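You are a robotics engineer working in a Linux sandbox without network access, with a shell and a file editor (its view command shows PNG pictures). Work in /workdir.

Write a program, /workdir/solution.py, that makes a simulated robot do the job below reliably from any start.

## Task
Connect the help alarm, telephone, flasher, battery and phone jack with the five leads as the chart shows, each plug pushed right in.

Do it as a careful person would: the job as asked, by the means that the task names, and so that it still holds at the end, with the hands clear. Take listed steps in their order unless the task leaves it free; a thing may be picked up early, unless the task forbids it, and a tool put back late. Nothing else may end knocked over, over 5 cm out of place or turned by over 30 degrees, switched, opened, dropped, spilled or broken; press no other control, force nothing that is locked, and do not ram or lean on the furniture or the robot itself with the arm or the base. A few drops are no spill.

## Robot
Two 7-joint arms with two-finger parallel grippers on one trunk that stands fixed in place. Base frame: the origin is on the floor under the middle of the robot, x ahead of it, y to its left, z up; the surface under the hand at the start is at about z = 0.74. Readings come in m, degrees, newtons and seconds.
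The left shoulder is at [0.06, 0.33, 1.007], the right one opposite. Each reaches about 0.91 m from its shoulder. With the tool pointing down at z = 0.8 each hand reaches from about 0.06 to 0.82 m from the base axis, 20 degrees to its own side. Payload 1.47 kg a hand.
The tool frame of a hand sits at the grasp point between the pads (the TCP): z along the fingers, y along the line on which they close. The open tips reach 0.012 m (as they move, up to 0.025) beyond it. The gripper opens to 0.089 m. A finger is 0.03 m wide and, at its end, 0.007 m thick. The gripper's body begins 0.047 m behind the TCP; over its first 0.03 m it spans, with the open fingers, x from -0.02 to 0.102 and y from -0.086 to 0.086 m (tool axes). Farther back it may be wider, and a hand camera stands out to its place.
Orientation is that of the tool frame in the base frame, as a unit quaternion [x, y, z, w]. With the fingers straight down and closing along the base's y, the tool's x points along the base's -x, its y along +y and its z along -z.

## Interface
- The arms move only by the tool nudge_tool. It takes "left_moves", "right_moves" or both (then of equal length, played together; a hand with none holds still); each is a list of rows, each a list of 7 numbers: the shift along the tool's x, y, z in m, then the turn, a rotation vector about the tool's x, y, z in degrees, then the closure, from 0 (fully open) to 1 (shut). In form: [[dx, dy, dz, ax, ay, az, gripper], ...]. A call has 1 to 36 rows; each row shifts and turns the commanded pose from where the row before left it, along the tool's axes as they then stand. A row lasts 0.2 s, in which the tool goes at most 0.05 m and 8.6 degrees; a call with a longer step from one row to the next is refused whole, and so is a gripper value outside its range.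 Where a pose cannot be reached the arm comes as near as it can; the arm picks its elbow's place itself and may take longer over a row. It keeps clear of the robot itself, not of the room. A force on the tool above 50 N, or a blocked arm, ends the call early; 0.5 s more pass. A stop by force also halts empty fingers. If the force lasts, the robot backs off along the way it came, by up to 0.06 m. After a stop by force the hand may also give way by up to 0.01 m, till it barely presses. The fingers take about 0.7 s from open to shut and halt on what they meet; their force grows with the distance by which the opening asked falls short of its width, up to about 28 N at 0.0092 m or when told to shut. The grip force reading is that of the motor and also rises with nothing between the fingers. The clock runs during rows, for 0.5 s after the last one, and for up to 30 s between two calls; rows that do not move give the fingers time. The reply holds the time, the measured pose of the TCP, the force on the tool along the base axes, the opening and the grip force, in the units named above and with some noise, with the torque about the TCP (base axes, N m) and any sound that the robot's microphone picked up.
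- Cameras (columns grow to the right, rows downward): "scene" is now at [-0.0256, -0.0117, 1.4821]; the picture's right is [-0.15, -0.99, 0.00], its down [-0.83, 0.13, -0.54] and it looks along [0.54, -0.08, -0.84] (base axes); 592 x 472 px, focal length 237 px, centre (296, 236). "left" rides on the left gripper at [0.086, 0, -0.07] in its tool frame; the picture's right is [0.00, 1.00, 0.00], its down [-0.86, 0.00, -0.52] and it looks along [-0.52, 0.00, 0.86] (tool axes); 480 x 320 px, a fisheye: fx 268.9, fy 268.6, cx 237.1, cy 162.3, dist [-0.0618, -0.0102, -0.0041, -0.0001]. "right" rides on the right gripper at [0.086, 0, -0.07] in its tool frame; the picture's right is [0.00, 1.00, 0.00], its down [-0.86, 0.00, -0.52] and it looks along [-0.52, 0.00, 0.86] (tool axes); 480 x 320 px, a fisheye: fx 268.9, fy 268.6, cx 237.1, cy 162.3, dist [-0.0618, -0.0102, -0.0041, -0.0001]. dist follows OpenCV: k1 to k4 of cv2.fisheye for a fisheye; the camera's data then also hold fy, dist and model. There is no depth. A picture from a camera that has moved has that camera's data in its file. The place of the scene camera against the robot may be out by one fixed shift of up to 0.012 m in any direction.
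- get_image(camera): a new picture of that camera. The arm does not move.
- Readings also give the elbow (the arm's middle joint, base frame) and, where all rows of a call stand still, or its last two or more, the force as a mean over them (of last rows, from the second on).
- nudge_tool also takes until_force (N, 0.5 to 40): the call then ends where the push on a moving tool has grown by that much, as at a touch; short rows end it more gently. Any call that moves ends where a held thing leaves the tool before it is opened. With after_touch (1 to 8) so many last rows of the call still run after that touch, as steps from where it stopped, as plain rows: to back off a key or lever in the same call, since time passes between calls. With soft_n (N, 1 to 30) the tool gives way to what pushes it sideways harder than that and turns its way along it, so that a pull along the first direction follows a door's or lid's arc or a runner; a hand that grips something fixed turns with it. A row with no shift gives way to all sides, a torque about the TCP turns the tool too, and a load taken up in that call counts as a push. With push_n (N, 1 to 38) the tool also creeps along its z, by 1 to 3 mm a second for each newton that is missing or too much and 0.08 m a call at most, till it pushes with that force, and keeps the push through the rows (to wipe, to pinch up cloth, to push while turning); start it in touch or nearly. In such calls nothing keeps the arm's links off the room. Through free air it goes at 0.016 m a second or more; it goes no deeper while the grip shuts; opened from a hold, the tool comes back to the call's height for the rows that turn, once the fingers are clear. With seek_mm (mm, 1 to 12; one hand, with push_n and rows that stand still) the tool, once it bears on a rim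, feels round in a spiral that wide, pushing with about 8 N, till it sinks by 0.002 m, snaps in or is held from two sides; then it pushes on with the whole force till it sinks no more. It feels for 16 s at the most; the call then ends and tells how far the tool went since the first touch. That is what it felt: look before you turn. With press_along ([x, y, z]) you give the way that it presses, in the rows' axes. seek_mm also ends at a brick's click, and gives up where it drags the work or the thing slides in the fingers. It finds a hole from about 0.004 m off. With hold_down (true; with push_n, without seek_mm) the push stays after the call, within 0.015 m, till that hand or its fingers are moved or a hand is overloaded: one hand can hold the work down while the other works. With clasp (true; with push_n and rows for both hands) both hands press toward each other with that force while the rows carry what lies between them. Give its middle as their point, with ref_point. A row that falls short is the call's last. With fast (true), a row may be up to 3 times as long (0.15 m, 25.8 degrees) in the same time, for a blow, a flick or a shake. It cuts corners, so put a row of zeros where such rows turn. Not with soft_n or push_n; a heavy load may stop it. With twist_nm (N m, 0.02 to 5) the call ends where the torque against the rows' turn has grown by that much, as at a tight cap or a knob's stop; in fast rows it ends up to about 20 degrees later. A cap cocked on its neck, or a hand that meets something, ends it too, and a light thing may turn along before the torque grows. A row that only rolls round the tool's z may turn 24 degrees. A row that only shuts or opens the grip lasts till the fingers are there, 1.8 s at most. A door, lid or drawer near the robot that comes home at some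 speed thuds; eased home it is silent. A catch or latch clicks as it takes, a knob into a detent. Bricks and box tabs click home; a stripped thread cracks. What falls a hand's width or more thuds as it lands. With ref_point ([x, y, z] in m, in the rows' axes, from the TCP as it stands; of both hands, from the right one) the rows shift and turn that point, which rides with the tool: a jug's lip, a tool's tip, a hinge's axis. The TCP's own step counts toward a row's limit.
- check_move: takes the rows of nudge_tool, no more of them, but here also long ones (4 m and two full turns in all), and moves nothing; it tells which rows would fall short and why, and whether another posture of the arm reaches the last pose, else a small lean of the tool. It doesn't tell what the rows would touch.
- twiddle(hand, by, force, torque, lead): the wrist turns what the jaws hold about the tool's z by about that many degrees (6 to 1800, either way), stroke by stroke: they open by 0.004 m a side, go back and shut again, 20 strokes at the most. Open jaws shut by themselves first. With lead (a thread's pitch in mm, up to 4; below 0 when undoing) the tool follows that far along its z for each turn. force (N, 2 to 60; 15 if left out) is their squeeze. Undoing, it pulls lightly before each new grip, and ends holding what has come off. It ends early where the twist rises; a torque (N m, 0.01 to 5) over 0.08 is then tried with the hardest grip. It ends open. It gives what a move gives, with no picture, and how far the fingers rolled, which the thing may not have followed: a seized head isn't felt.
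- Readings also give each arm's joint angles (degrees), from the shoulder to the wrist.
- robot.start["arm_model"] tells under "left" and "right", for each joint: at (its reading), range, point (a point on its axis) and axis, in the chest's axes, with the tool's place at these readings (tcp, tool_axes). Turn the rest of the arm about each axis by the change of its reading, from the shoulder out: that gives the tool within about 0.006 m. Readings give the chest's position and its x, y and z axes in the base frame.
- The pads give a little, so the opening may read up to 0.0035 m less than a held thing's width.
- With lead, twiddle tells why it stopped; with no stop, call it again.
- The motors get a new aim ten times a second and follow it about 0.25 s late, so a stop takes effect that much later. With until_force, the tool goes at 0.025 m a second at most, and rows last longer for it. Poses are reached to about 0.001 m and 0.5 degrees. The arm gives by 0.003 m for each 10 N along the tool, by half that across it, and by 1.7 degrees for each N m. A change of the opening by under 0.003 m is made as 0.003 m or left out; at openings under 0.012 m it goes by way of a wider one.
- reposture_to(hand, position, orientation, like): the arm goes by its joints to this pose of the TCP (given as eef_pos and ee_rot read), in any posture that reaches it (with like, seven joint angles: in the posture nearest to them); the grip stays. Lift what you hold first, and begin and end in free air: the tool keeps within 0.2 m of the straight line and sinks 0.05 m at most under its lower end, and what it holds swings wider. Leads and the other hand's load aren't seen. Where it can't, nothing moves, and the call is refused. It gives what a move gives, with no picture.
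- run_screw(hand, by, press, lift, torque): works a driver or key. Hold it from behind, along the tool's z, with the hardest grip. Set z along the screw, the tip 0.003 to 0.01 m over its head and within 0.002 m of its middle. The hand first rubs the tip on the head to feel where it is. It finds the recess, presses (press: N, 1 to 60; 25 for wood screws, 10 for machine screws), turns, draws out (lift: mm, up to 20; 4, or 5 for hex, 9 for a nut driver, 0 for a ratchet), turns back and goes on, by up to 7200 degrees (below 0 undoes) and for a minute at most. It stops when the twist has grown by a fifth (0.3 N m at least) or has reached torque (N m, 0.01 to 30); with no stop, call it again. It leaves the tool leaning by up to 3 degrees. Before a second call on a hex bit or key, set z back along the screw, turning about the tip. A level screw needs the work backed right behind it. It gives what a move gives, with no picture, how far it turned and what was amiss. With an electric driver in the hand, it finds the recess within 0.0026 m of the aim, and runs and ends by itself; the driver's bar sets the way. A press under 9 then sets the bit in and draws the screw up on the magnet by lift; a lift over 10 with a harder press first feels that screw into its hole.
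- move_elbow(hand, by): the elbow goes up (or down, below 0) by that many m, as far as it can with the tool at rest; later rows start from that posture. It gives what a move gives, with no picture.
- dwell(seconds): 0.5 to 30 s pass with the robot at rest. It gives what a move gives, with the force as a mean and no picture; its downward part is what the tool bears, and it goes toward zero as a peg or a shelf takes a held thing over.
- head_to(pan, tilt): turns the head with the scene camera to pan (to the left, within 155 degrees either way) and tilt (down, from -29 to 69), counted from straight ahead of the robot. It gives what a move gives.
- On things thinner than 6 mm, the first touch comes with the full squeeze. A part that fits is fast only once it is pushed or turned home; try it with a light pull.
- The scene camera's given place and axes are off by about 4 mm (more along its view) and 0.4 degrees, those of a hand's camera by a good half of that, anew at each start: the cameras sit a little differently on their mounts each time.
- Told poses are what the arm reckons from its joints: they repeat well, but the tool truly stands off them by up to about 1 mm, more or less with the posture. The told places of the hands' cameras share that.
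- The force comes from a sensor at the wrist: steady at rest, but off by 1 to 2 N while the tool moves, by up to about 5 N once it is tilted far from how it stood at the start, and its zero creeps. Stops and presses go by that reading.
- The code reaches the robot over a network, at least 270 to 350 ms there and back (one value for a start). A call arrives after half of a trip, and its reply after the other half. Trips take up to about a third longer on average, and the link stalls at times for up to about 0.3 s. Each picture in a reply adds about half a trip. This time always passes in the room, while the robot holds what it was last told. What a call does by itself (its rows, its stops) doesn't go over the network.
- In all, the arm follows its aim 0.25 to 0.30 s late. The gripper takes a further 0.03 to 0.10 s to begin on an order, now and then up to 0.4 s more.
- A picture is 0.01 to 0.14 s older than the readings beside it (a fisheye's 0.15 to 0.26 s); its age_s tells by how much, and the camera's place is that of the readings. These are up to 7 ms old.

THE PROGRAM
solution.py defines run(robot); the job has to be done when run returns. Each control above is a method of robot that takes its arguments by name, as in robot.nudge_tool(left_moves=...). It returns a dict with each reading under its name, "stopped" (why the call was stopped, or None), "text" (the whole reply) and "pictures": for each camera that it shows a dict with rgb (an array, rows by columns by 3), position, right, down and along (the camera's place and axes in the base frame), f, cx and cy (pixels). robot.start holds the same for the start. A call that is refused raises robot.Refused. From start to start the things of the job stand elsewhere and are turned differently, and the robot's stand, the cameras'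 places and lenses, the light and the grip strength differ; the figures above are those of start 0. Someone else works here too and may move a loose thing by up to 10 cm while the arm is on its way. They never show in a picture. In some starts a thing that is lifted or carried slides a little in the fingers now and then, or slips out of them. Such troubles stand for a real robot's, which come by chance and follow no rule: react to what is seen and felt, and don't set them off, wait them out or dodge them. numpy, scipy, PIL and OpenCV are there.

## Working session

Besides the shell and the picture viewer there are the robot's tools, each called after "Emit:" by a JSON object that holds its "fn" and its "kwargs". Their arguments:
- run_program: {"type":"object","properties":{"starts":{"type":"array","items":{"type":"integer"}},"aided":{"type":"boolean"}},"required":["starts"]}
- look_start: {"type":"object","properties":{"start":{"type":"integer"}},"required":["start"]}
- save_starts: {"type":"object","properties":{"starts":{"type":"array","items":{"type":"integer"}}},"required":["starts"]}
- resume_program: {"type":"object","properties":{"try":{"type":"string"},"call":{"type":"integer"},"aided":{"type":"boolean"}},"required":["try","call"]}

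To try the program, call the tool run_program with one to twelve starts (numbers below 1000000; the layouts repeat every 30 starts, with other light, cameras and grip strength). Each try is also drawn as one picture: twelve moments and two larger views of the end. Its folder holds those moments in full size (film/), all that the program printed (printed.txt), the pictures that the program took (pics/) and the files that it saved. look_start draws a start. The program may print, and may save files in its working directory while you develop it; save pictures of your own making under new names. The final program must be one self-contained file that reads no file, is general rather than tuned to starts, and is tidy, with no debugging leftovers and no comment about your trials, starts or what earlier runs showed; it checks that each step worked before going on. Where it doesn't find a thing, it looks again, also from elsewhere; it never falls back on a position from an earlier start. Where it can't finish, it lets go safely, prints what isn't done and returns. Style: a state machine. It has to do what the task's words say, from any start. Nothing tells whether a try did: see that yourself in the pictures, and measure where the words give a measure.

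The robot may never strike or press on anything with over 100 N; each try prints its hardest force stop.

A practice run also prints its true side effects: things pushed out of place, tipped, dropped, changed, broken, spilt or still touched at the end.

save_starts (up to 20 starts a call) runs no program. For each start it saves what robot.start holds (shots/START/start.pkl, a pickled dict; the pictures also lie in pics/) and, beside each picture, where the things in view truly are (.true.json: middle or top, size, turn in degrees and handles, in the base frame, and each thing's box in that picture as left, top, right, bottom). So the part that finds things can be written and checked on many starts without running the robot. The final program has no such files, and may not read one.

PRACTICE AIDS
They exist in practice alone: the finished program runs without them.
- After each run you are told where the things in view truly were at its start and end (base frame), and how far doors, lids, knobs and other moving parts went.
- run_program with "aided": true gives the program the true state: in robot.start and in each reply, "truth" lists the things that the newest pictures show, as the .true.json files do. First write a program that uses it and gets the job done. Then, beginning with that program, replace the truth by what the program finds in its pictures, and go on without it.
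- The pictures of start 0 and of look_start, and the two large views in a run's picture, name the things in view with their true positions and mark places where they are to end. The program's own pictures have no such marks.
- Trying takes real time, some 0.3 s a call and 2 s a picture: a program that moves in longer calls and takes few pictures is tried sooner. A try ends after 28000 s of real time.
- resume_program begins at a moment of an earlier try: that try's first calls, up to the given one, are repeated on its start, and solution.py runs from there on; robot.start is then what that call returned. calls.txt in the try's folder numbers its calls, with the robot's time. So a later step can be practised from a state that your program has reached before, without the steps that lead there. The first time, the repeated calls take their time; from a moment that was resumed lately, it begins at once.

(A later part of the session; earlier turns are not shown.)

```bash
cd /workdir; sed -n 420,843p src/e_job.py
```

```text
                pose = tool_pose(spot(self.row, forward, other.side * side, 0.28), self.row[2], 0)
                joints, cost = other.chain.plan([pose])
                if np.isfinite(cost):
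                    other.enter(pose, joints)
                    return

    def hover(self):
        task, arm = self.task, self.task.arm
        grasp = grasp_pose(task.hold, task.grip)
        self.make_room(arm, [grasp.position, self.goal_pose(task.end, task.rest, task.grip).position])
        arm.enter(at_height(grasp, ENTRY), task.joints)
        arm.aim_fingers(LOOK_OPENING)
        arm.go(at_height(grasp, OVER - 0.02))
        for _ in range(3):
            arm.go(shifted(grasp_pose(task.hold, task.grip), LOOK_RISE * UP), until_force=GUARD)
            view = self.mask(arm.look())
            change = self.find_again(view) - task.plug
            task.plug, task.hold = task.plug + change, task.hold + change
            note("hover", change)
            if np.linalg.norm(change[:2]) < 0.008 and abs(wrap(change[2])) < 10:
                break
        self.views.append(view)
        view.hide(box(task.plug, [BODY / 2, 0.030], [-0.008, 0.008], [0.001, 0.012]))
        if task.grip in FIRM_GRIPS:
            hemmed_in = self.failures[task.end] % 4 >= 2 or not self.choose_landing(view)
            return State.DETOUR if hemmed_in else State.LAND
        self.choose_light_hold(view)
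        return State.LAND

    def find_again(self, view):
        """The plug's pose in a close view, if it still lies where it was seen."""
        task, hanging = self.task, self.hanging(self.task.colour)
        for pose, score in spot_plugs(view, task.colour, hanging):
            if score >= PLAIN_PLUG - 0.1 and alike(pose, task.plug):
                return pose
        uncovered = view.without(hanging)
        pose = fit_outline(uncovered, task.colour, task.plug)
        shares = [colour_share(one, task.colour, pose) for one in (view, uncovered)]
        note("hover share", *shares)
        if shares[0] < 0.1 or max(shares) < 0.4 or on_table(view, pose) < 0.3:
            raise self.missing("where it was seen")
        return pose

    def missing(self, where):
        """The setback of not finding a plug in its place, which is trusted less from now on."""
        self.missed_at[self.task.colour].append(self.task.plug)
        return Setback(f"the {self.task.colour} plug is not {where}")

    def choose_landing(self, view):
        """Settle on the barest place for the fingers to come down; says whether there is one."""
        task = self.task
        caught = clutter(view, task.colour, task.hold, NOTCH)
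        mess = {grip: clutter(view, task.colour, task.hold, grip) + caught * (grip.along < -0.02)
                for grip in landings(task.grip)}
        note("landings", [int(area) for area in mess.values()])
        for grip in sorted(mess, key=lambda grip: mess[grip] + max(500 * grip.along, -1200 * grip.along)
                           + 8 * self.tries[task.end, grip]):
            if mess[grip] < 20 + 1.5 * self.tries[task.end] ** 2 and self.is_clear(task.hold, grip) \
                    and task.arm.can_follow([grasp_pose(task.hold, grip)]):
                task.landing = grip
                return True
        return False

    def choose_light_hold(self, view):
        """Settle on the part of the plug or its cord that is least hemmed in."""
        task = self.task
        holds = sorted(light_holds(view, task.colour, task.plug), key=lambda hold: clutter(view, task.colour, *hold)
                       + 500 * abs(hold[1].along) + 40 * self.tries[task.end, hold[1]])
        note("holds", [(hold[1].along, int(clutter(view, task.colour, *hold))) for hold in holds])
        for hold, grip in holds:
            route = self.whole_route(task.loose, task.rest, hold, grip)
            if route and task.arm.can_follow(route):
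                task.hold, task.grip, task.landing = hold, grip, grip
                return
        raise Setback(f"the {task.colour} plug is out of reach")

    def land(self):
        task, arm = self.task, self.task.arm
        down = grasp_pose(task.hold, task.landing)
        arm.aim_fingers(task.landing.opening)
        arm.go(shifted(down, LOOK_RISE * UP), shifted(down, 0.015 * UP), step=0.005, until_force=GUARD + 1)
        arm.move(down, step=0.0025, until_force=GUARD)
        raised = arm.pose.position[2] - down.position[2]
        note("land", tuple(task.landing), raised)
        if task.grip in CORD_GRIPS and 0.002 < raised < CORD_WIDTH:     # the cord may lie across another
            arm.go(shifted(down, CORD_WIDTH * UP))
        elif raised > 0.002:
            raise Setback(f"something lies beside the {task.colour} plug")
        if task.landing.opening < task.grip.opening:
            arm.set_fingers(task.grip.opening)
        if task.landing != task.grip:
            way = [grasp_pose(task.hold, grip) for grip in (task.landing._replace(along=0.0), task.grip)]
            arm.go(*(shifted(pose, (raised + 0.0003) * UP) for pose in way), step=0.004, until_force=GUARD + 1)
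        return State.PICK

    def pick(self):
        task, arm = self.task, self.task.arm
        centred = task.grip in FIRM_GRIPS and self.centre_fingers()
        task.raised = arm.pose.position[2] - grasp_pose(task.hold, task.grip).position[2]
        arm.set_fingers(0)
        note("grip", arm.opening, task.raised)
        if arm.opening < EMPTY and task.grip not in CORD_GRIPS:
            raise self.missing("in the fingers")
        if task.kind.keyed and task.rest is None and ON_EDGE[0][0] < arm.opening < ON_EDGE[0][-1]:
            return State.ROLL
        self.check_grip()
        task.held = True
        if task.rest is None and not centred:
            raise Setback(f"the {task.colour} plug does not lie right in the fingers")
        return State.CARRY

    def centre_fingers(self):
        """Follow the plug with the open fingers; says whether its body is seen to lie right between them."""
        task, arm = self.task, self.task.arm
        for most in (0.040, 0.008, 0.0):
            view = arm.look()
            views = view, view.without(self.hanging(task.colour))
            fits = [(*sight_plug(view, task.colour, task.hold), view) for view in views]
            plug, score, view = max(fits, key=lambda fit: fit[1])
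            forward, left = local(task.hold, plug)
            note("centre", 1000 * local(task.hold, plug), plug[2] - task.hold[2], score, colour_share(view, task.colour, plug))
            if colour_share(view, task.colour, plug) < 0.4:
                raise self.missing("between the fingers")
            error = max(abs(forward - 0.0005), abs(left) / 2) - (0.003 if score >= PLAIN_OUTLINE else 0.008)
            if not 0 < error < most:
                return error <= 0
            aside = shifted(arm.pose, left * leftward(task.hold[2]))
            arm.go(aside, shifted(aside, forward * ahead(task.hold[2])), step=0.004, until_force=GUARD + 1)
            task.hold[:2] = plug[:2]

    def check_grip(self):
        task, opening = self.task, self.task.arm.opening
        least = task.kind.width - 0.0012 if task.grip in FIRM_GRIPS else EMPTY
        most = 0.0055 if task.grip in CORD_GRIPS else task.kind.width + (0.0012 if task.rest is None else 0.0055)
        if not least < opening < most:
            task.held &= opening > EMPTY
            raise Setback(f"the fingers do not hold the {task.colour} plug alone ({opening:.4f} m)")

    def roll(self):
        """Tip the hand like the plug, grip and come upright; a wrong width means that it is tipped the other way."""
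        task, arm = self.task, self.task.arm
        angle = self.tipped[task.end] = np.copysign(np.interp(arm.opening, *ON_EDGE), self.tipped.get(task.end, 1))
        tipped, upright = edge_grasp(task.hold, task.grip, angle)
        way = [upright, shifted(tipped, 0.003 * UP)]
        note("roll", angle, arm.can_follow(way))
        if arm.can_follow(way):
            arm.set_fingers(0.022)
            arm.go(*way, until_force=GUARD + 2)
            arm.move(tipped, step=0.001, until_force=GUARD)
            arm.set_fingers(0)
            note("rolled", arm.opening)
            task.held, task.raised = abs(arm.opening - task.kind.width) < 0.0012, EDGE_RAISE * abs(angle)
            if not task.held:
                self.tipped[task.end] = -angle
                arm.set_fingers(0.022)
            arm.go(*way[::-1], until_force=GUARD + 2)
        if not task.held:
            raise Setback(f"the {task.colour} plug stands on edge")
        return State.CARRY

    def carry(self):
        """Draw the plug back from under any cord that lies on its nose, then take it to its goal."""
        task, arm = self.task, self.task.arm
        lifted, back = shifted(arm.pose, 0.005 * UP), np.clip(0.022 - task.landing.along, 0.022, 0.040)
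        tied = arm.move(lifted, shifted(lifted, -back * ahead(task.hold[2])), until_force=GUARD)["stopped"]
        if tied and task.grip in CORD_GRIPS and task.raised < CORD_WIDTH / 2:
            return State.REPINCH
        for pose, joints in task.swings:
            arm.go(*self.way_to(pose), until_force=GUARD)
            arm.swing_elbow(joints)
            note("! swing", np.degrees(arm.joints - joints).round())
        route = self.way_to(shifted(self.goal_pose(task.end, task.rest, task.grip), task.raised * UP))
        arm.go(*(route if task.rest is None else route[:-1]), until_force=GUARD)
        self.check_grip()
        return State.ALIGN if task.rest is None else State.LAY

    def repinch(self):
        """Put both cords down again and take only the upper one."""
        task, arm = self.task, self.task.arm
        down = shifted(grasp_pose(task.hold, task.grip), 0.001 * UP)
        arm.move(down, step=0.004, until_force=GUARD + 2)
        arm.set_fingers(0.012)
        task.held = False
        arm.go(shifted(down, (CORD_WIDTH - 0.001) * UP))
        return State.PICK

    def way_to(self, goal):
        task = self.task
        route = carry_route(task.arm.pose, goal, self.faces, nose_reach(task.colour, task.grip))
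        if route is None:
            raise Setback("there is no way past the devices")
        return route

    def lay(self):
        self.count_try()
        self.put_down()
        return State.SURVEY

    def put_down(self):
        task, arm = self.task, self.task.arm
        down = at_height(arm.pose, grasp_pose(task.hold, task.grip).position[2] + task.raised + 0.001)
        if not arm.move(shifted(down, 0.012 * UP), until_force=GUARD)["stopped"]:
            arm.move(down, step=0.0025, until_force=GUARD - 1)
        self.let_go(0.044)
        self.failures[task.end] = 0

    def let_go(self, opening, back=0.0):
        """Open the fingers, draw back and rise; a cord that clings to them is given slack until it drops off."""
        arm = self.task.arm
        arm.set_fingers(max(opening, arm.opening))
        self.task.held = False
        if back:
            arm.nudge(-back * self.socket_axes()[0])
        self.lift_helper()
        for _ in range(6):
            if arm.rise(until_force=GUARD):
                break
            note("! clinging")
            slack = shifted(arm.pose, 0.03 * ahead(self.row[2]))
            if arm.pose.position[2] > TABLE + 0.08:
                arm.set_fingers(0.014)
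            if clear_of_devices([slack], self.faces, 0.04):
                arm.move(slack, until_force=GUARD)

    # ---- ALIGN, HOLD, PUSH, BACK_OFF, REGRIP, SEAT, RELEASE

    def sighting_pose(self, gap=STAND_OFF):
        task = self.task
        face, (left, up, tilt) = self.faces[task.end[0]], SEARCH[task.misses]
        shoulder = spot(face, -gap, socket_of(task.end).side, SOCKET_AXIS)
        pose = turned(self.goal_pose(task.end, None, task.grip, gap), shoulder, -tilt * leftward(face[2]))
        return shifted(pose, left * leftward(face[2]) + (up + task.raised + 0.0004) * UP)

    def align(self):
        task, arm, name = self.task, self.task.arm, self.task.end[0]
        for _ in range(4):
            face, score = sight_socket(arm.look(), name, task.end[1], self.faces[name], self.taken(name))
            note("align", face - self.faces[name], score)
            if score < PLAIN_HOLE:
                raise Setback(f"{task.end[1]} of the {name} is no longer where it was seen")
            self.faces[name] = face
            if np.linalg.norm(self.sighting_pose().position - arm.pose.position) < 0.004:
                break
            arm.go(self.sighting_pose(), until_force=GUARD)
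        self.check_grip()
        if task.device.holds and not task.helped:
            return State.HOLD
        task.mouth, task.zero, task.touch, task.peak = self.sighting_pose(task.kind.nose), arm.force, np.inf, 0.0
        arm.go(self.sighting_pose(task.kind.nose + 0.003), step=0.006)
        self.rig.snapped = False
        return State.PUSH

    def hold(self):
        task, helper = self.task, self.rig.other(self.task.arm)
        task.helped = True
        plugging = task.arm.chain.swept(task.arm.joints, [task.arm.pose, self.sighting_pose(0)])
        ways = ((route, joints) for route, joints in self.ways_to_hold(helper, task.end)
                if arms_pass(plugging, helper.chain.swept(joints, route)))
        for route, joints in islice(ways, 6):
            with suppress(Setback):
                if self.press_down(helper, route, joints):
                    return State.ALIGN
            note("! hold failed")
            self.lift_helper()
        print(f"HOLD: the {helper.name} hand found no hold on the {task.end[0]}")
        return State.ALIGN

    def press_down(self, helper, route, joints):
        """Press straight down on a device and a little towards the plug; says whether the finger tips bear it."""
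        helper.enter(route[0], joints)
        self.helper = helper
        helper.aim_fingers(0)
        helper.go(route[1], shifted(route[2], 0.005 * UP), step=0.02)
        zero, zero_torque, wanted = helper.force, helper.torque, HOLD_FORCE * UP + 4 * self.socket_axes()[0]
        helper.press(-0.008 * UP, step=0.0014)
        for _ in range(6):
            missing = wanted - (helper.force - zero)
            note("hold", helper.force - zero, 1000 * (helper.pose.position - route[2].position), 1000 * helper.strain)
            if np.linalg.norm(missing) < 4 or np.linalg.norm(helper.pose.position - route[2].position) > 0.012:
                break
            if not helper.press(-0.8 * helper.give(missing), step=0.005):
                break
        about_tips = helper.torque - zero_torque - np.cross(helper.pose.axes @ TIP_EDGE, helper.force - zero)
        note("held", 1000 * local(self.faces[self.task.end[0]], route[2].position + route[2].axes @ TIP_EDGE), about_tips)
        return (helper.force - zero)[2] > 0.7 * HOLD_FORCE and np.linalg.norm(about_tips) < 0.4

    def lift_helper(self):
        if self.helper:
            helper, self.helper = self.helper, None
            helper.relax()
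            over, lean = shifted(helper.pose, 0.05 * UP), helper.pose.axes[:, 2] * (1, 1, 0)
            helper.move(over, at_height(shifted(over, -0.14 * lean / np.linalg.norm(lean)), ENTRY), step=0.02)

    def socket_axes(self):
        yaw = self.faces[self.task.end[0]][2]
        return np.array([ahead(yaw), leftward(yaw), UP])

    def load(self):
        """How hard the plug is pushed in, is pushed to the left by its socket, and bears down."""
        return self.socket_axes() @ (self.task.arm.force - self.task.zero) * (-1, 1, 1)

    def offset(self):
        """How far the nose is past the socket's mouth, to the left of it and over it."""
        return self.socket_axes() @ (self.task.arm.pose.position - self.task.mouth.position)

    def step_in(self):
        """Push a little further and give way sideways; bear down on a device that is not held and might slide."""
        task, (push, side, down), offset = self.task, self.load(), self.offset()
        note("push", *(1000 * offset), push, side, down, self.rig.snapped)
        if offset[0] < 0 and push < 1:
            return task.arm.press(((0.002, 0, 0) - offset) @ self.socket_axes(), step=0.002)
        wanted = push + (11 if offset[0] > task.kind.nose + 0.003 else 6) - task.device.friction
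        most = 0 if self.helper or offset[0] < 0.002 or push < 2.5 else 16 if task.kind.keyed else 5
        step = (0.002 if offset[0] < 0.003 or push > 30 else 0.003, 0.0002 * side,
                np.clip(0.00035 * (down - np.clip(wanted, 0, most)), -0.0025, 0.0015))
        return task.arm.press(step @ self.socket_axes())

    def push(self):
        task, (push, _, down), (depth, _, height) = self.task, self.load(), self.offset()
        if self.rig.snapped:
            return State.SEAT
        task.peak = max(task.peak, push)
        task.touch = min(task.touch, depth if push > 1.5 else np.inf)
        on_rim = push > 13 and depth < task.touch + 0.0012
        if on_rim or (depth > 0.010 and task.peak < 1.5):
            return State.BACK_OFF
        if height < -0.003:
            return State.REGRIP if down > 3 else State.BACK_OFF
        hardest = 32 + 3 * task.regrips if task.regrips or depth < 0.006 else 21 if task.kind.keyed else 26
        if (push < hardest and depth < task.kind.nose + 0.008 and self.step_in()) or self.rig.snapped:
            return State.PUSH
        return State.REGRIP if depth > 0.006 else State.BACK_OFF

    def back_off(self):
        task, (depth, _, _) = self.task, self.offset()
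        note("push", *(1000 * self.offset()), *self.load(), False)
        task.arm.relax()
        task.arm.nudge(-(STAND_OFF - task.kind.nose + depth) * self.socket_axes()[0], step=0.006)
        if depth < 0.005 and task.peak < 1.5 and self.helper:       # the arms are in each other's way
            self.lift_helper()
            return State.ALIGN
        while depth < 0.005 and task.misses + 1 < len(SEARCH):
            task.misses += 1
            if task.arm.can_follow([self.sighting_pose(), self.sighting_pose(0)]):
                return State.ALIGN
        raise Setback(f"the {task.colour} plug did not find its socket")

    def regrip(self):
        """Let the plug set itself straight in the socket, and take it anew."""
        task, arm, inward = self.task, self.task.arm, self.socket_axes()[0]
        note("push", *(1000 * self.offset()), *self.load(), False)
        arm.relax()
        task.regrips += 1
        if task.regrips == 3:
            return State.RELEASE
        arm.set_fingers(arm.opening + 0.008)
        task.held = False
        back = np.clip(self.offset()[0] - (task.kind.nose - 0.003), 0.001, 0.007)
        arm.move(at_height(shifted(arm.pose, -back * inward), task.mouth.position[2] - 0.002))
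        task.mouth, task.zero, task.touch = shifted(arm.pose, -(task.kind.nose - 0.003) * inward), arm.force, 0.0
        arm.set_fingers(0)
        self.check_grip()
        task.held = True
        return State.PUSH

    def seat(self):
        start = depth = self.offset()[0]
        while self.step_in() and depth + 0.0007 < self.offset()[0] < start + 0.0035:
            depth = self.offset()[0]
            if self.load()[0] > self.task.peak + 4:
                break
        note("push", *(1000 * self.offset()), *self.load(), True)
        self.task.arm.relax()
        return State.RELEASE

    def release(self):
        task = self.task
        self.pushed.add(task.end)
        self.home.add(task.end)
        self.doubtful = self.doubtful - {task.end} if self.rig.snapped else self.doubtful | {task.end}
        self.let_go(0.026, back=0.003)
        print(f"the {task.colour} plug is in {task.end[1]} of the {task.end[0]}")
        return State.SURVEY

    # ---- RECOVER, FINISH

    def recover(self):
        task = self.task
        self.lift_helper()
        if not task:
            for arm in self.rig.in_turn():
                arm.retire()
        elif task.held:
            self.carry_back()
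            self.put_down()
        elif task.arm.pose.position[2] < TABLE + 0.08:
            self.let_go(min(0.031, task.arm.opening + 0.014))
        return State.SURVEY

    def carry_back(self):
        """Take the held plug over a bare place, or else over where it lay."""
        task = self.task
        for rest in [*self.resting_places(task.loose)[:60], task.hold]:
            with suppress(Setback):
                route = self.way_to(grasp_pose(rest, task.grip))
                if task.arm.can_follow(route):
                    task.arm.move(*route[:-1], until_force=GUARD + 1)
                    return

    def finish(self):
        for arm in self.rig.arms:
            arm.rise()

    def report(self):
        for colour, ends in CHART.items():
            for end in ends:
                if end not in self.home:
                    print(f"not done: the {colour} lead is not in {end[1]} of the {end[0]}")
                elif end in self.doubtful:
                    print(f"in doubt: the {colour} plug did not snap into {end[1]} of the {end[0]}")


def run(robot):
    Job(robot).run()
```

```bash
cd /workdir; cat off.py; cat ev26.py | head -60; cat src/z_debug.py; head -30 runs/038_start297/calls.txt; ls runs/038_start297; cat runs/038_start297/pics/005_right.json
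```

```text
from lg import *
import cv2,time
def note(*a): pass
for f in ('a_head','b_vision','c_arm','d_geo','e_job'): exec(open(f'/workdir/src/{f}.py').read())
def state_at(S,i): return [x for x in S if x[1]<=i][-1]
def view_at(L,S,i,mask=True):
    n,k,r=L[i]; h=k['camera']; j=i
    while 'left_eef_pos' not in L[j][2]: j-=1
    q=L[j][2]; sn=([x for x in S if x[1]>i] or S[-1:])[0][2]
    v=View(r['pictures'][h],np.array(q[h+'_eef_pos']),sn['mounts'][h],q[h+'_width'])
    if mask:
        J=Job.__new__(Job); J.faces=sn['faces']; J.home=state_at(S,i)[2]['home']; v=J.mask(v)
    return v
def loose(L,i,colour):
    return [np.array([*t['centre'][:2],t['yaw']+90]) for t in L[i][2].get('truth',[]) if t['name']==colour+' plug' and t['centre'][2]<0.76]
def hanging_at(S,i,colour): return [c for c in CHART if c!=colour and set(CHART[c])&state_at(S,i)[2]['home']]
def images(L,S,state): return [i for i,x in enumerate(L) if x[0]=='get_image' and state_at(S,i)[0]==state]
from off import *
import sys,types
from multiprocessing import Pool
def one(a):
    run,st=a; L,S=load(run,st); J=Job(types.SimpleNamespace(start=L[0][2])); out=[]
    import re
    OLD={}
    for l in open('/workdir/runs/%03d_start%d/notes.txt'%(run,st)):
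        m=re.match(r'  (\d+) plugs',l)
        if m: OLD[int(m[1])]=[(np.array(a.split(),float),c) for a,c in re.findall(r'\[\[([^\[\]]*)\] \S+ (\w+)\]',l)]
    for k,x in enumerate(S):

        if x[0]!='choose': continue
        sn=x[2]; J.faces=sn['faces']; J.row=sn['row']; J.home=set(sn['home']); J.pushed=set(J.home)
        idx=[n for n in range(S[k-1][1],x[1]) if L[n][0]=='get_image']
        V=[view_at(L,S,n,False) for n in idx]
        for e in range((len(V)+3)//4):
            J.views=V[:4*e+4]; J.locate_plugs(PLAIN_PLUG-0.04*e*e)
            seen=[len(J.plugs[c])==len(J.open_ends(c)) for c in CHART if J.open_ends(c)]
            if all(seen): break
        sn['plugs']={c:[p for p,o in OLD[x[1]] if o==c][:len(J.open_ends(c))] for c in CHART}
        for c in CHART:
            new=[p.round(3).tolist() for p in J.plugs[c] if not any(alike(p,q) for q in sn['plugs'][c])]
            old=[p.round(3).tolist() for p in sn['plugs'][c] if not any(alike(p,q) for q in J.plugs[c])]
            if new or old or len(J.plugs[c])<len(J.open_ends(c)): out.append(f'{run} {st} {x[1]} views {len(J.views)}/{len(V)} {c} new {new} old {old}')
    return out
with Pool(2) as P:
    for o in P.imap(one,[tuple(map(int,a.split(':'))) for a in sys.argv[1:]]):
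        for l in o: print(l,flush=True)


# ---- DEBUG
import pickle as _pk, time as _tm, traceback as _tb
np.set_printoptions(suppress=True, precision=4, linewidth=220)
_LOG, _NOTES = [], open("notes.txt", "w")
def _fmt(x):
    if isinstance(x, (float, np.floating)): return "%.2f" % x if abs(x) > 0.1 else "%.4f" % x
    if isinstance(x, (list, tuple)): return "[" + " ".join(map(_fmt, x)) + "]"
    return str(x)
def note(*a):
    _NOTES.write("  %d " % len(_LOG) + " ".join(map(_fmt, a)) + "\n"); _NOTES.flush()
_print = print
def print(*a):
    note("PRINT", *a)
    if " plug is in " not in a[0]: _print(len(_LOG), a[0][:70])
def _pack(r):
    enc = lambda im: cv2.imencode(".jpg", im[..., ::-1], [cv2.IMWRITE_JPEG_QUALITY, 94, cv2.IMWRITE_JPEG_SAMPLING_FACTOR, cv2.IMWRITE_JPEG_SAMPLING_FACTOR_444])[1].tobytes()
    return {**r, "pictures": {c: {**p, "rgb": enc(p["rgb"])} for c, p in (r.get("pictures") or {}).items()}}
class _Robot:
    def __init__(s, r): s.r, s.start, s.Refused = r, r.start, r.Refused; _LOG.append(("start", {}, _pack(r.start)))
    def __getattr__(s, n):
        def f(**k):
            try: r = getattr(s.r, n)(**k)
            except s.Refused as e:
                _LOG.append((n, k, {"refused": str(e)})); note("! refused", n, str(e)[:150]); raise
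            _LOG.append((n, k, _pack(r)))
            if r.get("stopped") or r.get("heard"): note("!", n, r.get("stopped"), r.get("heard"))
            return r
        return f
_STATES = []
def _wrap(name):
    g = getattr(Job, name)
    def f(self):
        t = self.task
        snap = dict(faces={k: v.copy() for k, v in self.faces.items()}, home=set(self.home), row=self.row.copy(),
                    mounts={a.name: a.mount for a in self.rig.arms},
                    task=t and dict(colour=t.colour, end=t.end, plug=t.plug.copy(), hold=t.hold.copy(), landing=t.landing and tuple(t.landing), rest=t.rest, arm=t.arm.name, grip=tuple(t.grip), misses=t.misses))
        if name == "push" and _STATES[-1][0] == "push": return g(self)
        _STATES.append((name, len(_LOG), snap))
        _NOTES.write("%s call %d t %.0f real %.0f %s\n" % (name.upper(), len(_LOG), self.rig.readings["t"], _tm.time() - _T0,
                     "" if name != "hover" else " ".join(map(_fmt, (t.colour, t.end, t.arm.name, t.plug, t.rest, tuple(t.grip), t.cost, len(t.swings), np.degrees(t.joints).round())))))
        if LIMIT and len(self.home) >= LIMIT and name == "survey": return None
        return g(self)
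    setattr(Job, name, f)
for _s in State: _wrap(_s.name.lower())
_T0 = _tm.time()
def run(robot):
    job = None
    try:
        job = Job(_Robot(robot)); job.run()
    except Exception:
        _print(_tb.format_exc()[-900:]); note(_tb.format_exc())
    finally:
        _pk.dump(dict(log=_LOG, states=_STATES), open("log.pkl", "wb"))
        _print("home", len(job.home), "calls", len(_LOG), "real %.0f" % (_tm.time() - _T0))
1 1.9 s reposture_to
2 8.6 s reposture_to
3 10.3 s nudge_tool
4 10.6 s get_image
5 11.3 s get_image
6 13.7 s nudge_tool
7 14.0 s get_image
8 14.5 s get_image
9 21.4 s reposture_to
10 22.9 s reposture_to
11 24.5 s nudge_tool
12 24.9 s get_image
13 25.5 s get_image
14 27.9 s nudge_tool
15 28.3 s get_image
16 28.9 s get_image
17 36.8 s reposture_to
18 38.5 s nudge_tool
19 42.0 s nudge_tool
20 42.4 s get_image
21 46.6 s nudge_tool
22 49.0 s nudge_tool
23 49.4 s get_image
24 51.5 s nudge_tool
25 53.9 s nudge_tool
26 63.1 s nudge_tool
27 63.5 s get_image
28 65.7 s nudge_tool
29 67.5 s nudge_tool
30 69.0 s nudge_tool
calls.txt
film
film.png
pics
printed.txt
solution.py
{"position": [0.3559, -0.1902, 1.0366], "right": [-0.0056, 1.0, 0.0003], "down": [0.6268, 0.0032, 0.7793], "along": [0.7792, 0.0045, -0.6268], "f": 268.9, "cx": 237.1, "cy": 162.3, "fy": 268.6, "dist": [-0.0618, -0.0102, -0.0041, -0.0001], "model": "fisheye", "age_s": 0.213}
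```

```bash
cd /workdir; cat src/c_arm.py src/d_geo.py
```

```text
# --------------------------------------------------------------------------- the arms

Pose = namedtuple("Pose", "position axes")

FULL_OPENING = 0.089
ENTRY = 0.97            # height of the TCP at which an arm may change its posture
OVER = 0.92             # height of the TCP at which a hand passes over everything on the table
MOST_STRAIN = 0.030     # how far a pressing hand may lag behind its aim
LOWEST_WRIST = 0.93
LOWEST_ELBOW = 1.02
ELBOW_IN = 0.125        # an elbow stays this far from the middle
ELBOW_OUT = 0.62        # and this near to it
ELBOW_LEFT = 0.51       # nor does it go further left of the row's middle; there is a wall
HAND_OUT = {1: (0.46, 0.40, 0.33), -1: (0.60, 0.50, 0.40)}      # how far aside of that middle a hand may wait
JOINT_ROOM = np.array([10, 10, 10, 5, 10, 10, 6])       # degrees kept from each joint's limits
ROLL_ROOM = 13          # and from the last joint's where a route begins, as a plug may lie turned otherwise
MOST_SWING = 1.2        # radians that a joint may turn while the elbow swings round a resting hand
ELBOW, WRIST = 3, 5     # among the joints
ELBOW_UP_JOINTS = np.radians([0, -15, 0, 135, 0, 45, 0])

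# The middles of the gripper's body, the camera and the wrist in the tool frame; those of two arms stay so far apart.
CORE = np.vstack([lattice([0], [-0.02, 0.02], [-0.07, -0.10]), (0.07, 0, -0.085),
                  lattice([0], [0], span(-0.25, -0.10, 0.015))])
CORES_APART = 0.086
FOREARMS_APART = 0.176


class Setback(Exception):
    """A step did not work out; the job goes on from a fresh look at the table."""


def tool_pose(position, yaw, pitch):
    """Fingers down and tipped forward by the pitch, with the camera behind them looking ahead."""
    axes = Rotation.from_euler("ZY", [yaw, 180 - pitch], degrees=True).as_matrix()
    return Pose(np.array(position, float), axes)


def shifted(pose, shift):
    return Pose(pose.position + shift, pose.axes)


def turned(pose, centre, spin):
    turn = Rotation.from_rotvec(spin, degrees=True).as_matrix()
    return Pose(centre + turn @ (pose.position - centre), turn @ pose.axes)


def at_height(pose, height):
    return shifted(pose, UP * (height - pose.position[2]))


def trace(poses, shift, turn):
    """The poses after the first along straight stretches, at most a shift and a turn apart."""
    steps = []
    for start, end in zip(poses, poses[1:]):
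        way = end.position - start.position
        spin = Rotation.from_matrix(end.axes @ start.axes.T).as_rotvec()
        count = int(np.ceil(max(np.linalg.norm(way) / shift, np.degrees(np.linalg.norm(spin)) / turn, 1e-6)))
        steps += [Pose(start.position + way * part, Rotation.from_rotvec(spin * part).as_matrix() @ start.axes)
                  for part in np.arange(1, count + 1) / count]
    return steps


def hand_core(pose):
    return pose.position + CORE @ pose.axes.T


def keep_apart(first, second, least=CORES_APART):
    return np.linalg.norm(first[:, None] - second, axis=2).min() > least


def arms_pass(first, second):
    """Whether two arms stay clear of each other, given the points that their forearms and hands pass."""
    return keep_apart(first[0], second[0], FOREARMS_APART) and keep_apart(np.vstack(first), np.vstack(second))


class Chain:
    """An arm's kinematics, for many postures at once (rows of joint angles in radians)."""

    def __init__(self, model, chest, side):
        self.zero, self.limits = np.radians(model["at"]), np.radians(model["range"])
        self.points, self.tcp = np.array(model["point"]) + chest, np.array(model["tcp"]) + chest
        self.axes = np.array(model["axis"]) / np.linalg.norm(model["axis"], axis=1, keepdims=True)
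        self.tool, self.side = np.array(model["tool_axes"]).T, side
        self.row = np.array([0.0, -0.11, 0.0])      # until the row is found, the wall is taken to be near

    def forward(self, joints):
        """The tool's position and axes, the Jacobian and the places of the joints."""
        turn, shift = np.tile(np.eye(3), (len(joints), 1, 1)), np.zeros((len(joints), 3))
        points, axes = [], []
        for point, axis, angles in zip(self.points, self.axes, (joints - self.zero).T):
            points.append(turn @ point + shift)
            axes.append(turn @ axis)
            turn = turn @ Rotation.from_rotvec(angles[:, None] * axis).as_matrix()
            shift = points[-1] - turn @ point
        position = turn @ self.tcp + shift
        jacobian = np.stack([np.hstack([np.cross(a, position - p), a]) for a, p in zip(axes, points)], -1)
        return position, turn @ self.tool, jacobian, points

    def solve(self, joints, pose, rounds=2):
        """The nearest postures that reach a pose, as the arm itself would come to them."""
        for _ in range(rounds):
            position, axes, jacobian, _ = self.forward(joints)
            spin = Rotation.from_matrix(pose.axes @ axes.transpose(0, 2, 1)).as_rotvec()
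            error = np.hstack([pose.position - position, spin])[..., None]
            across = jacobian.transpose(0, 2, 1)
            change = (across @ np.linalg.solve(jacobian @ across + 2e-5 * np.eye(6), error))[..., 0]
            joints = joints + change / np.maximum(1, np.abs(change).max(1, keepdims=True) / 0.4)
        return joints

    def postures(self, pose):
        """Postures that reach a pose, in order from the elbow swung one way to the other."""
        reach = pose.position - self.points[0]
        joints = ELBOW_UP_JOINTS[None] - np.arctan2(reach[1], reach[0]) * np.eye(7)[0]
        position, axes, _, _ = self.forward(joints)
        joints[0, 6] -= Rotation.from_matrix(axes[0].T @ pose.axes).as_rotvec()[2]
        for step in trace([Pose(position[0], self.forward(joints)[1][0]), pose], 0.06, 15):
            joints = self.solve(joints, step)
        found, joints, way = [joints[0]], np.repeat(joints, 2, 0), np.outer([1, -1], np.eye(7)[0])
        for _ in range(20):
            free = np.linalg.svd(self.forward(joints)[2])[2][:, -1]
            way = free * np.sign((free * way).sum(1, keepdims=True))
            joints = self.solve(joints + 0.16 * way, pose)
            found = [joints[0], *found, joints[1]]
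        return np.array(found)

    def follow(self, joints, route):
        """The joint angles passed on a route from each posture, and whether the arm can go that way."""
        passed, able = [], np.ones(len(joints), bool)
        for pose in [route[0]] + trace(route, 0.04, 12):
            joints = self.solve(joints, pose)
            position, _, _, points = self.forward(joints)
            elbow, out = points[ELBOW], self.side * points[ELBOW][:, 1]
            able &= (np.linalg.norm(position - pose.position, axis=1) < 0.001) \
                & (elbow[:, 2] > LOWEST_ELBOW) & (points[WRIST][:, 2] > LOWEST_WRIST) \
                & (ELBOW_IN < out) & (out < ELBOW_OUT) & (local(self.row, elbow)[:, 1] < ELBOW_LEFT)
            passed.append(joints)
        return np.array(passed), able

    def swept(self, joints, route):
        """Points that the middle of the forearm passes on a route from a posture, and those of the hand."""
        position, axes, _, points = self.forward(self.follow(joints[None], route)[0][:, 0])
        return np.vstack(np.linspace(points[ELBOW], points[WRIST], 16)), \
            np.vstack([hand_core(pose) for pose in map(Pose, position, axes)])

    def room(self, passed):
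        """How many degrees each joint keeps from its limits."""
        return np.degrees(np.minimum(passed - self.limits[:, 0], self.limits[:, 1] - passed).min(0))

    def ways(self, route):
        """The postures in which a route may begin, those in which it then ends, and how near joints come to limits."""
        passed, able = self.follow(self.postures(route[-1]), route[::-1])
        able[1:-1] &= able[:-2] & able[2:]
        passed[..., 6] -= 2 * np.pi * np.round((passed[..., 6].min(0) + passed[..., 6].max(0)) / (4 * np.pi))
        room = self.room(passed)
        cost = 3 * (ramp(room, 30, 0) ** 2).sum(1) + np.abs(np.linspace(-1, 1, len(able)))
        cost[~able | (room < JOINT_ROOM).any(1) | (self.room(passed[-1:])[:, 6] < ROLL_ROOM)] = np.inf
        return passed[-1], passed[0], cost

    def plan(self, *legs):
        """The best posture in which to begin each leg of a route, with the elbow swung between legs, and the cost."""
        firsts, ends, total = self.ways(legs[0])
        chosen = [firsts]
        for firsts, lasts, cost in map(self.ways, legs[1:]):
            swing = np.abs(firsts[:, None] - ends).max(2)
            sums = total + np.where(swing < MOST_SWING, swing, np.inf)
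            chosen, ends, total = [*(one[sums.argmin(1)] for one in chosen), firsts], lasts, cost + sums.min(1)
        return *(one[total.argmin()] for one in chosen), total.min()


class Rig:
    """The robot, with the newest readings that it gave and whether it has heard a plug snap in."""

    def __init__(self, robot):
        self.robot, self.readings, self.snapped = robot, robot.start, False
        self.left, self.right = Arm(self, "left"), Arm(self, "right")
        self.arms = (self.left, self.right)

    def call(self, control, **arguments):
        try:
            reply = getattr(self.robot, control)(**arguments)
        except self.robot.Refused as refusal:
            raise Setback(f"{control} was refused: {refusal}") from refusal
        if "left_eef_pos" in reply:
            self.readings = reply
        self.snapped |= "snap" in str(reply.get("heard", ""))
        return reply

    def play(self, rows, **options):
        """Run rows for one or both arms, in as many calls as they take, or until one is stopped."""
        length = max(len(own) for own in rows.values())
        rows = {arm: own + [arm.still()] * (length - len(own)) for arm, own in rows.items()}
        for first in range(0, length, 36):
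            reply = self.call("nudge_tool", **options,
                              **{f"{arm.name}_moves": own[first:first + 36] for arm, own in rows.items()})
            if reply["stopped"]:
                break
        return reply

    def in_turn(self):
        """The arms in the order in which they can go back to their own sides."""
        return sorted(self.arms, key=lambda arm: arm.side * arm.pose.position[1])

    def other(self, arm):
        return self.right if arm is self.left else self.left


class Arm:
    """One arm with its gripper and camera."""

    def __init__(self, rig, name):
        self.rig, self.name, self.side = rig, name, 1 if name == "left" else -1
        self.chain = Chain(rig.readings["arm_model"][name], np.array(rig.readings["chest position"]), self.side)
        self.closure, self.strain = 0.0, np.zeros(3)
        self.mount, self.mount_score = CAMERA_PLACE, 0.0

    def reading(self, key):
        return np.array(self.rig.readings[f"{self.name}_{key}"], float)

    @property
    def pose(self):
        return Pose(self.reading("eef_pos"), Rotation.from_quat(self.reading("ee_rot")).as_matrix())

    @property
    def joints(self):
        return np.radians(self.reading("joint angles"))

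    @property
    def opening(self):
        return float(self.reading("width"))

    @property
    def force(self):
        return self.reading("mean force" if f"{self.name}_mean force" in self.rig.readings else "contact_force")

    @property
    def torque(self):
        return self.reading("wrist_torque")

    def still(self):
        return [0.0] * 6 + [self.closure]

    def rows(self, waypoints, step=0.04):
        poses = [self.pose] + trace([self.pose, *waypoints], step, 8)
        return [[*map(float, a.axes.T @ (b.position - a.position)),
                 *map(float, Rotation.from_matrix(a.axes.T @ b.axes).as_rotvec(degrees=True)), self.closure]
                for a, b in zip(poses, poses[1:])]

    def move(self, *waypoints, step=0.04, **options):
        """Go through the waypoints and come to rest, or stop early on the way."""
        return self.rig.play({self: self.rows(waypoints, step) + [self.still()] * 2}, **options)

    def go(self, *waypoints, step=0.04, **options):
        """Like move, but the last waypoint has to be reached."""
        reply = self.move(*waypoints, step=step, **options)
        self.confirm(waypoints[-1], reply)

    def confirm(self, pose, reply):
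        askew = Rotation.from_matrix(self.pose.axes.T @ pose.axes).magnitude()
        if reply["stopped"] or np.linalg.norm(self.pose.position - pose.position) > 0.006 or askew > 0.05:
            raise Setback(f"the {self.name} hand did not get where it was sent ({reply['stopped']})")

    def nudge(self, shift, step=0.04, **options):
        return self.move(shifted(self.pose, shift), step=step, **options)

    def press(self, shift, step=0.004):
        """Shift the hand's aim against something; says whether the arm has strength to spare."""
        before = self.pose.position
        stopped = self.nudge(shift, step=step)["stopped"]
        self.strain = np.zeros(3) if stopped else self.strain + shift - (self.pose.position - before)
        return not stopped and np.linalg.norm(self.strain) < MOST_STRAIN

    def relax(self):
        if self.strain.any():
            self.nudge(-self.strain, step=0.008)
            self.strain = np.zeros(3)

    def give(self, force):
        """Roughly how far the hand yields to a force; it does so most by a swing about the shoulder."""
        out = (self.pose.position - self.chain.points[0]) * (1, 1, 0)
        soft = 0.57 * out / np.linalg.norm(out) + 0.82 * UP
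        return 0.00025 * force + 0.0008 * soft * (soft @ force)

    def aim_fingers(self, opening):
        """Ask for an opening; the fingers go there during the next move."""
        self.closure = float(np.clip(1 - opening / FULL_OPENING, 0, 1))

    def set_fingers(self, opening):
        self.aim_fingers(opening)
        self.rig.play({self: [self.still()] * 3})

    def can_follow(self, route):
        """Whether the arm can go along a route from its present posture."""
        passed, able = self.chain.follow(self.joints[None], [self.pose, *route])
        return able[0] and (self.chain.room(passed) > JOINT_ROOM - 3).all()

    def rise(self, **options):
        """Go up clear of the table, and towards the shoulder if the arm is stretched; says if nothing stopped it."""
        if self.pose.position[2] > ENTRY - 0.015:
            return True
        reach = (self.pose.position - self.chain.points[0]) * (1, 1, 0)
        back = reach * min(0, 0.62 / np.linalg.norm(reach) - 1)
        return not self.move(at_height(self.pose, max(self.pose.position[2], OVER - 0.03)),
                             at_height(shifted(self.pose, back), ENTRY), **options)["stopped"]

    def reposture(self, pose, joints):
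        reply = self.rig.call("reposture_to", hand=self.name, position=pose.position.tolist(),
                              orientation=Rotation.from_matrix(pose.axes).as_quat().tolist(),
                              like=np.degrees(joints).tolist())
        self.confirm(pose, reply)

    def enter(self, pose, joints):
        """Rise, then take up a pose in a planned posture."""
        self.rise()
        self.reposture(pose, joints)

    def swing_elbow(self, joints):
        """Go over to another posture in steps so small that the hand stays where it is."""
        pose = self.pose
        for _ in range(8):
            way = joints - self.joints
            if np.abs(way).max() < 0.06:
                break
            self.reposture(pose, self.joints + way * min(1, 0.25 / np.abs(way).max()))

    def retire(self):
        """Go back in front of the arm's own shoulder, if there is a way."""
        pose = tool_pose((0.38, self.side * 0.27, ENTRY + 0.06), 0, 0)
        with suppress(Setback):
            self.enter(pose, self.chain.plan([pose])[0])

    def look(self, calibrate=False):
        picture = self.rig.call("get_image", camera=self.name)["pictures"][self.name]
        if calibrate and self.opening > FULL_OPENING - 0.001:
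            mount, score = camera_mount(picture)
            if score > self.mount_score:
                self.mount, self.mount_score = mount, score
        return View(picture, self.pose.position, self.mount, self.opening)


# --------------------------------------------------------------------------- ways and grasps

FINGER_HALF = 0.015     # half a finger's width
TIP = 0.025             # how far the tips of nearly shut fingers stand beyond the TCP
TIP_EDGE = np.array([-FINGER_HALF, 0, TIP])
SET_BACK = 0.004        # the fingers' front edge is this far behind the plug's shoulder
LOOK_RISE = 0.075       # a plug is looked at from this far over its grasp
LOOK_OPENING = 0.055    # with the fingers this far open
CARRY_HEIGHT = 0.060    # of a carried plug's axis over the table
STAND_OFF = 0.032       # from a held plug's shoulder to the face, when the socket is sighted
EDGE_RAISE = 0.00015    # for each degree that a plug is tipped, it seems so far ahead and is taken so much higher

# How a plug is taken: the hand's pitch, how far forward of the usual place on the plug,
# how high the finger tips stay over the table, and the opening with which they come down.
Grip = namedtuple("Grip", "pitch along gap opening")
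FIRM_GRIPS = [Grip(pitch, 0.0, 0.001, 0.031) for pitch in (7, 2, 13)]
# These only serve to draw a plug out to a better place: by its boot or body, with the
# finger tips above any cords that lie there, or by its own cord.
HIGH_GRIPS = [Grip(0, -0.025, 0.0035, 0.018), Grip(0, 0.0, 0.0038, 0.022), Grip(0, 0.020, 0.0038, 0.022)]
CORD_GRIPS = [Grip(0, along, 0.0008, 0.018) for along in (-0.036, -0.048, -0.060, -0.072, -0.088, -0.108, -0.128)]
# Where a cord is in the way of a firm grip, the fingers come down so far forward of the plug's
# body and so far open, and shove the cord off on their way to it.
LANDINGS = [(along / 1000, 0.031) for along in (0, 7, -7, 13, 19, 26, -14, 34, 44, -20)] \
    + [(0.038, 0.019), (0.054, 0.0), (-0.027, 0.017)]
NOTCH = Grip(0, -0.012, 0.0, 0.002)     # a cord that lies here, behind the body, cannot be shoved forward

# Corners of the fingers, the gripper's body, the camera and the wrist in the tool frame.
HAND = np.vstack([lattice([-0.015, 0.015], [-0.026, 0.026], [TIP, -0.01]),
                  lattice([-0.020, 0.040], [-0.066, 0, 0.066], [-0.047]),
                  lattice([0.070, 0.102], [-0.030, 0.030], [-0.047]),
                  lattice([-0.040], [-0.025, 0.025], [-0.10])])


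def holding(shoulder, yaw, grip):
    """The hand's pose when the shoulder of the plug that it holds is at a point."""
    cos, sin = np.cos(np.radians(grip.pitch)), np.sin(np.radians(grip.pitch))
    forward = FINGER_HALF * cos + TIP * sin + SET_BACK - grip.along
    down = TIP * cos + FINGER_HALF * sin + grip.gap - PLUG_AXIS
    return tool_pose(shoulder - forward * ahead(yaw) + down * UP, yaw, grip.pitch)


def grasp_pose(plug, grip):
    return holding(spot(plug, BODY / 2, 0, PLUG_AXIS), plug[2], grip)


def edge_grasp(plug, grip, angle):
    """The hand's pose round the upper half of a plug that is tipped by an angle, and with that plug set upright."""
    lift = 0.0045 * np.sin(np.radians(2 * abs(angle)))
    upright = shifted(grasp_pose(plug, grip), lift * UP + EDGE_RAISE * abs(angle) * (UP - ahead(plug[2])))
    return turned(upright, spot(plug, height=PLUG_AXIS + lift), angle * ahead(plug[2])), upright


def socket_pose(face, socket, grip, gap):
    return holding(spot(face, -gap, socket.side, SOCKET_AXIS), face[2], grip)


def landings(grip):
    """The grips with which the fingers may come down; going forward, their tips have to be level."""
    return [Grip(grip.pitch if along >= 0 else 0, along, grip.gap, opening) for along, opening in LANDINGS]


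def light_holds(view, colour, plug):
    """Grips that can draw a plug out, each with the pose that the plug would have on a straight cord."""
    cord, shown = follow_cord(view, colour, plug)
    holds = [(plug, grip) for grip in HIGH_GRIPS]
    for grip in CORD_GRIPS:
        back = FINGER_HALF + SET_BACK - BODY / 2 - grip.along
        middle = round((back - BOOT) / 0.004)
        piece = slice(middle - 3, middle + 4)
        if shown[piece].mean() > 0.35:
            pinched = cord[piece].mean(0)
            holds.append((np.array([*spot(pinched, back)[:2], pinched[2]]), grip))
    return holds


def nose_reach(colour, grip):
    """How far a held plug's nose stands ahead of the fingers."""
    return max(0.0, SET_BACK - grip.along + kind_of(colour).nose)


def clear_of_devices(poses, faces, nose=0.0, margin=0.006):
    """Whether the hand, with a plug's nose ahead of its fingers, keeps off the devices at all poses."""
    corners = np.vstack([HAND, TIP_EDGE - (nose, 0, 0)])
    points = np.vstack([pose.position + corners @ pose.axes.T for pose in poses])
    heights = points[:, 2] - TABLE
    for name, face in faces.items():
        device = DEVICES[name]
        forward, left = local(face, points).T
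        within = (np.abs(left) < device.width / 2 + margin) & (forward < device.depth + margin)
        if (within & (forward > -margin) & (heights < device.height + margin)).any() or \
                (within & (forward > 0.010 - margin) & (heights < device.peak + margin)).any():
            return False
    return True


def carry_route(start, end, faces, nose):
    """Waypoints that lift a plug, take it across clear of the devices and end at a pose."""
    height = TABLE + CARRY_HEIGHT + TIP - PLUG_AXIS
    lifted, over = at_height(start, height), at_height(end, height)
    back = -ahead(np.mean([face[2] for face in faces.values()]))
    for detour in (0.0, 0.025, 0.05, 0.09, 0.14):
        route = [lifted, shifted(lifted, back * detour), shifted(over, back * detour), over]
        if clear_of_devices(trace(route, 0.012, 8)[2:-1] or [over], faces, nose):
            return [lifted, over, end] if detour == 0 else route + [end]
    return None


def in_legs(route, count):
    """A route cut into so many legs along the stretch on which the hand goes farthest."""
    lengths = [np.linalg.norm((end.position - start.position)[:2]) for start, end in zip(route, route[1:])]
    cut = np.argmax(lengths) + 1
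    stops = trace(route[cut - 1:cut + 1], max(lengths) / count + 1e-6, np.inf)[:-1]
    parts = [route[:cut], *([stop] for stop in stops), route[cut:]]
    return [first + second for first, second in zip(parts, parts[1:])]


def press_routes(face, device, socket, side):
    """Ways for a hand's shut fingers down onto a device's top behind a socket, from the hand's own side."""
    holds = [hold for hold in device.holds if side * (hold[1] - socket.side) > -0.025]
    plugging = hand_core(socket_pose(face, socket, FIRM_GRIPS[0], 0))
    for hold in sorted(holds, key=lambda hold: abs(hold[1] - socket.side - 0.01 * side))[:3]:
        for turn, lean in lattice(side * np.array([-68, -58, -80, -45]), [28, 40, 52, 60]):
            pose = tool_pose(spot(face, *hold, device.height), face[2] + turn + 180, -lean)
            pose = shifted(pose, -pose.axes @ TIP_EDGE)
            over = shifted(pose, 0.05 * UP)
            if keep_apart(hand_core(pose), plugging):
                yield [at_height(shifted(over, -0.13 * ahead(face[2] + turn)), ENTRY), over, pose]


# --------------------------------------------------------------------------- the order of the plugs

# A loose plug, the end of its lead at which it belongs, and its pose when it is seated there.
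Loose = namedtuple("Loose", "colour end plug seat")


def cord_between(first, second):
    """Roughly how a stiff cord lies between plugs at two poses."""
    part, bow = np.linspace(0, 1, 40)[:, None, None], span(0, 0.3, 0.01)[:, None]
    curves = (1 - part) ** 2 * ((1 + 2 * part) * spot(first, -BOOT) - 3 * part * bow * ahead(first[2])) \
        + part ** 2 * ((3 - 2 * part) * spot(second, -BOOT) - 3 * (1 - part) * bow * ahead(second[2]))
    return curves[:, np.abs(np.linalg.norm(np.diff(curves, axis=0), axis=2).sum(0) - CORD).argmin()]


def shadow(seat, plug):
    """From 0 to 1: how squarely a loose plug lies in front of a seated one, under its hanging cord."""
    forward, left = local(seat, plug)
    return ramp(forward, -0.14, -0.11) * ramp(abs(left), 0.05, 0.03)


def hindrance(moved, mate, lying, row):
    """How much a moved plug and the cord to its mate come over or across each plug that is left lying."""
    cord, harm = cord_between(moved.seat, mate), []
    for other in lying:
        own = other.colour == moved.colour
        gap = np.linalg.norm((cord[:16] if own else cord) - spot(other.plug, -0.008), axis=1).min()
        start, goal, between = local(row, [moved.plug, moved.seat, other.plug])[:, 1]
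        crossing = ((start - between) * (goal - between) < 0) * (1.2 if own else 0.3)
        harm.append(ramp(gap, 0.045, 0.02) + crossing + shadow(moved.seat, other.plug))
    return harm


def hindrances(lying, far_seats, row):
    """For each loose plug, the least that cords get in the way of the others if it goes first."""
    mates = [next((k for k, other in enumerate(lying) if other.colour == one.colour and other is not one), None)
             for one in lying]
    harm = [[hindrance(one, pose, lying, row) for pose in (seat, seat if mate is None else lying[mate].plug)]
            for one, seat, mate in zip(lying, far_seats, mates)]

    @lru_cache(None)
    def least(first, rest):
        now = sum(harm[first][mates[first] in rest][k] for k in rest)
        return now + 0.95 * min((least(k, rest - {k}) for k in rest), default=0)

    return [least(k, frozenset(range(len(lying))) - {k}) for k in range(len(lying))]
```

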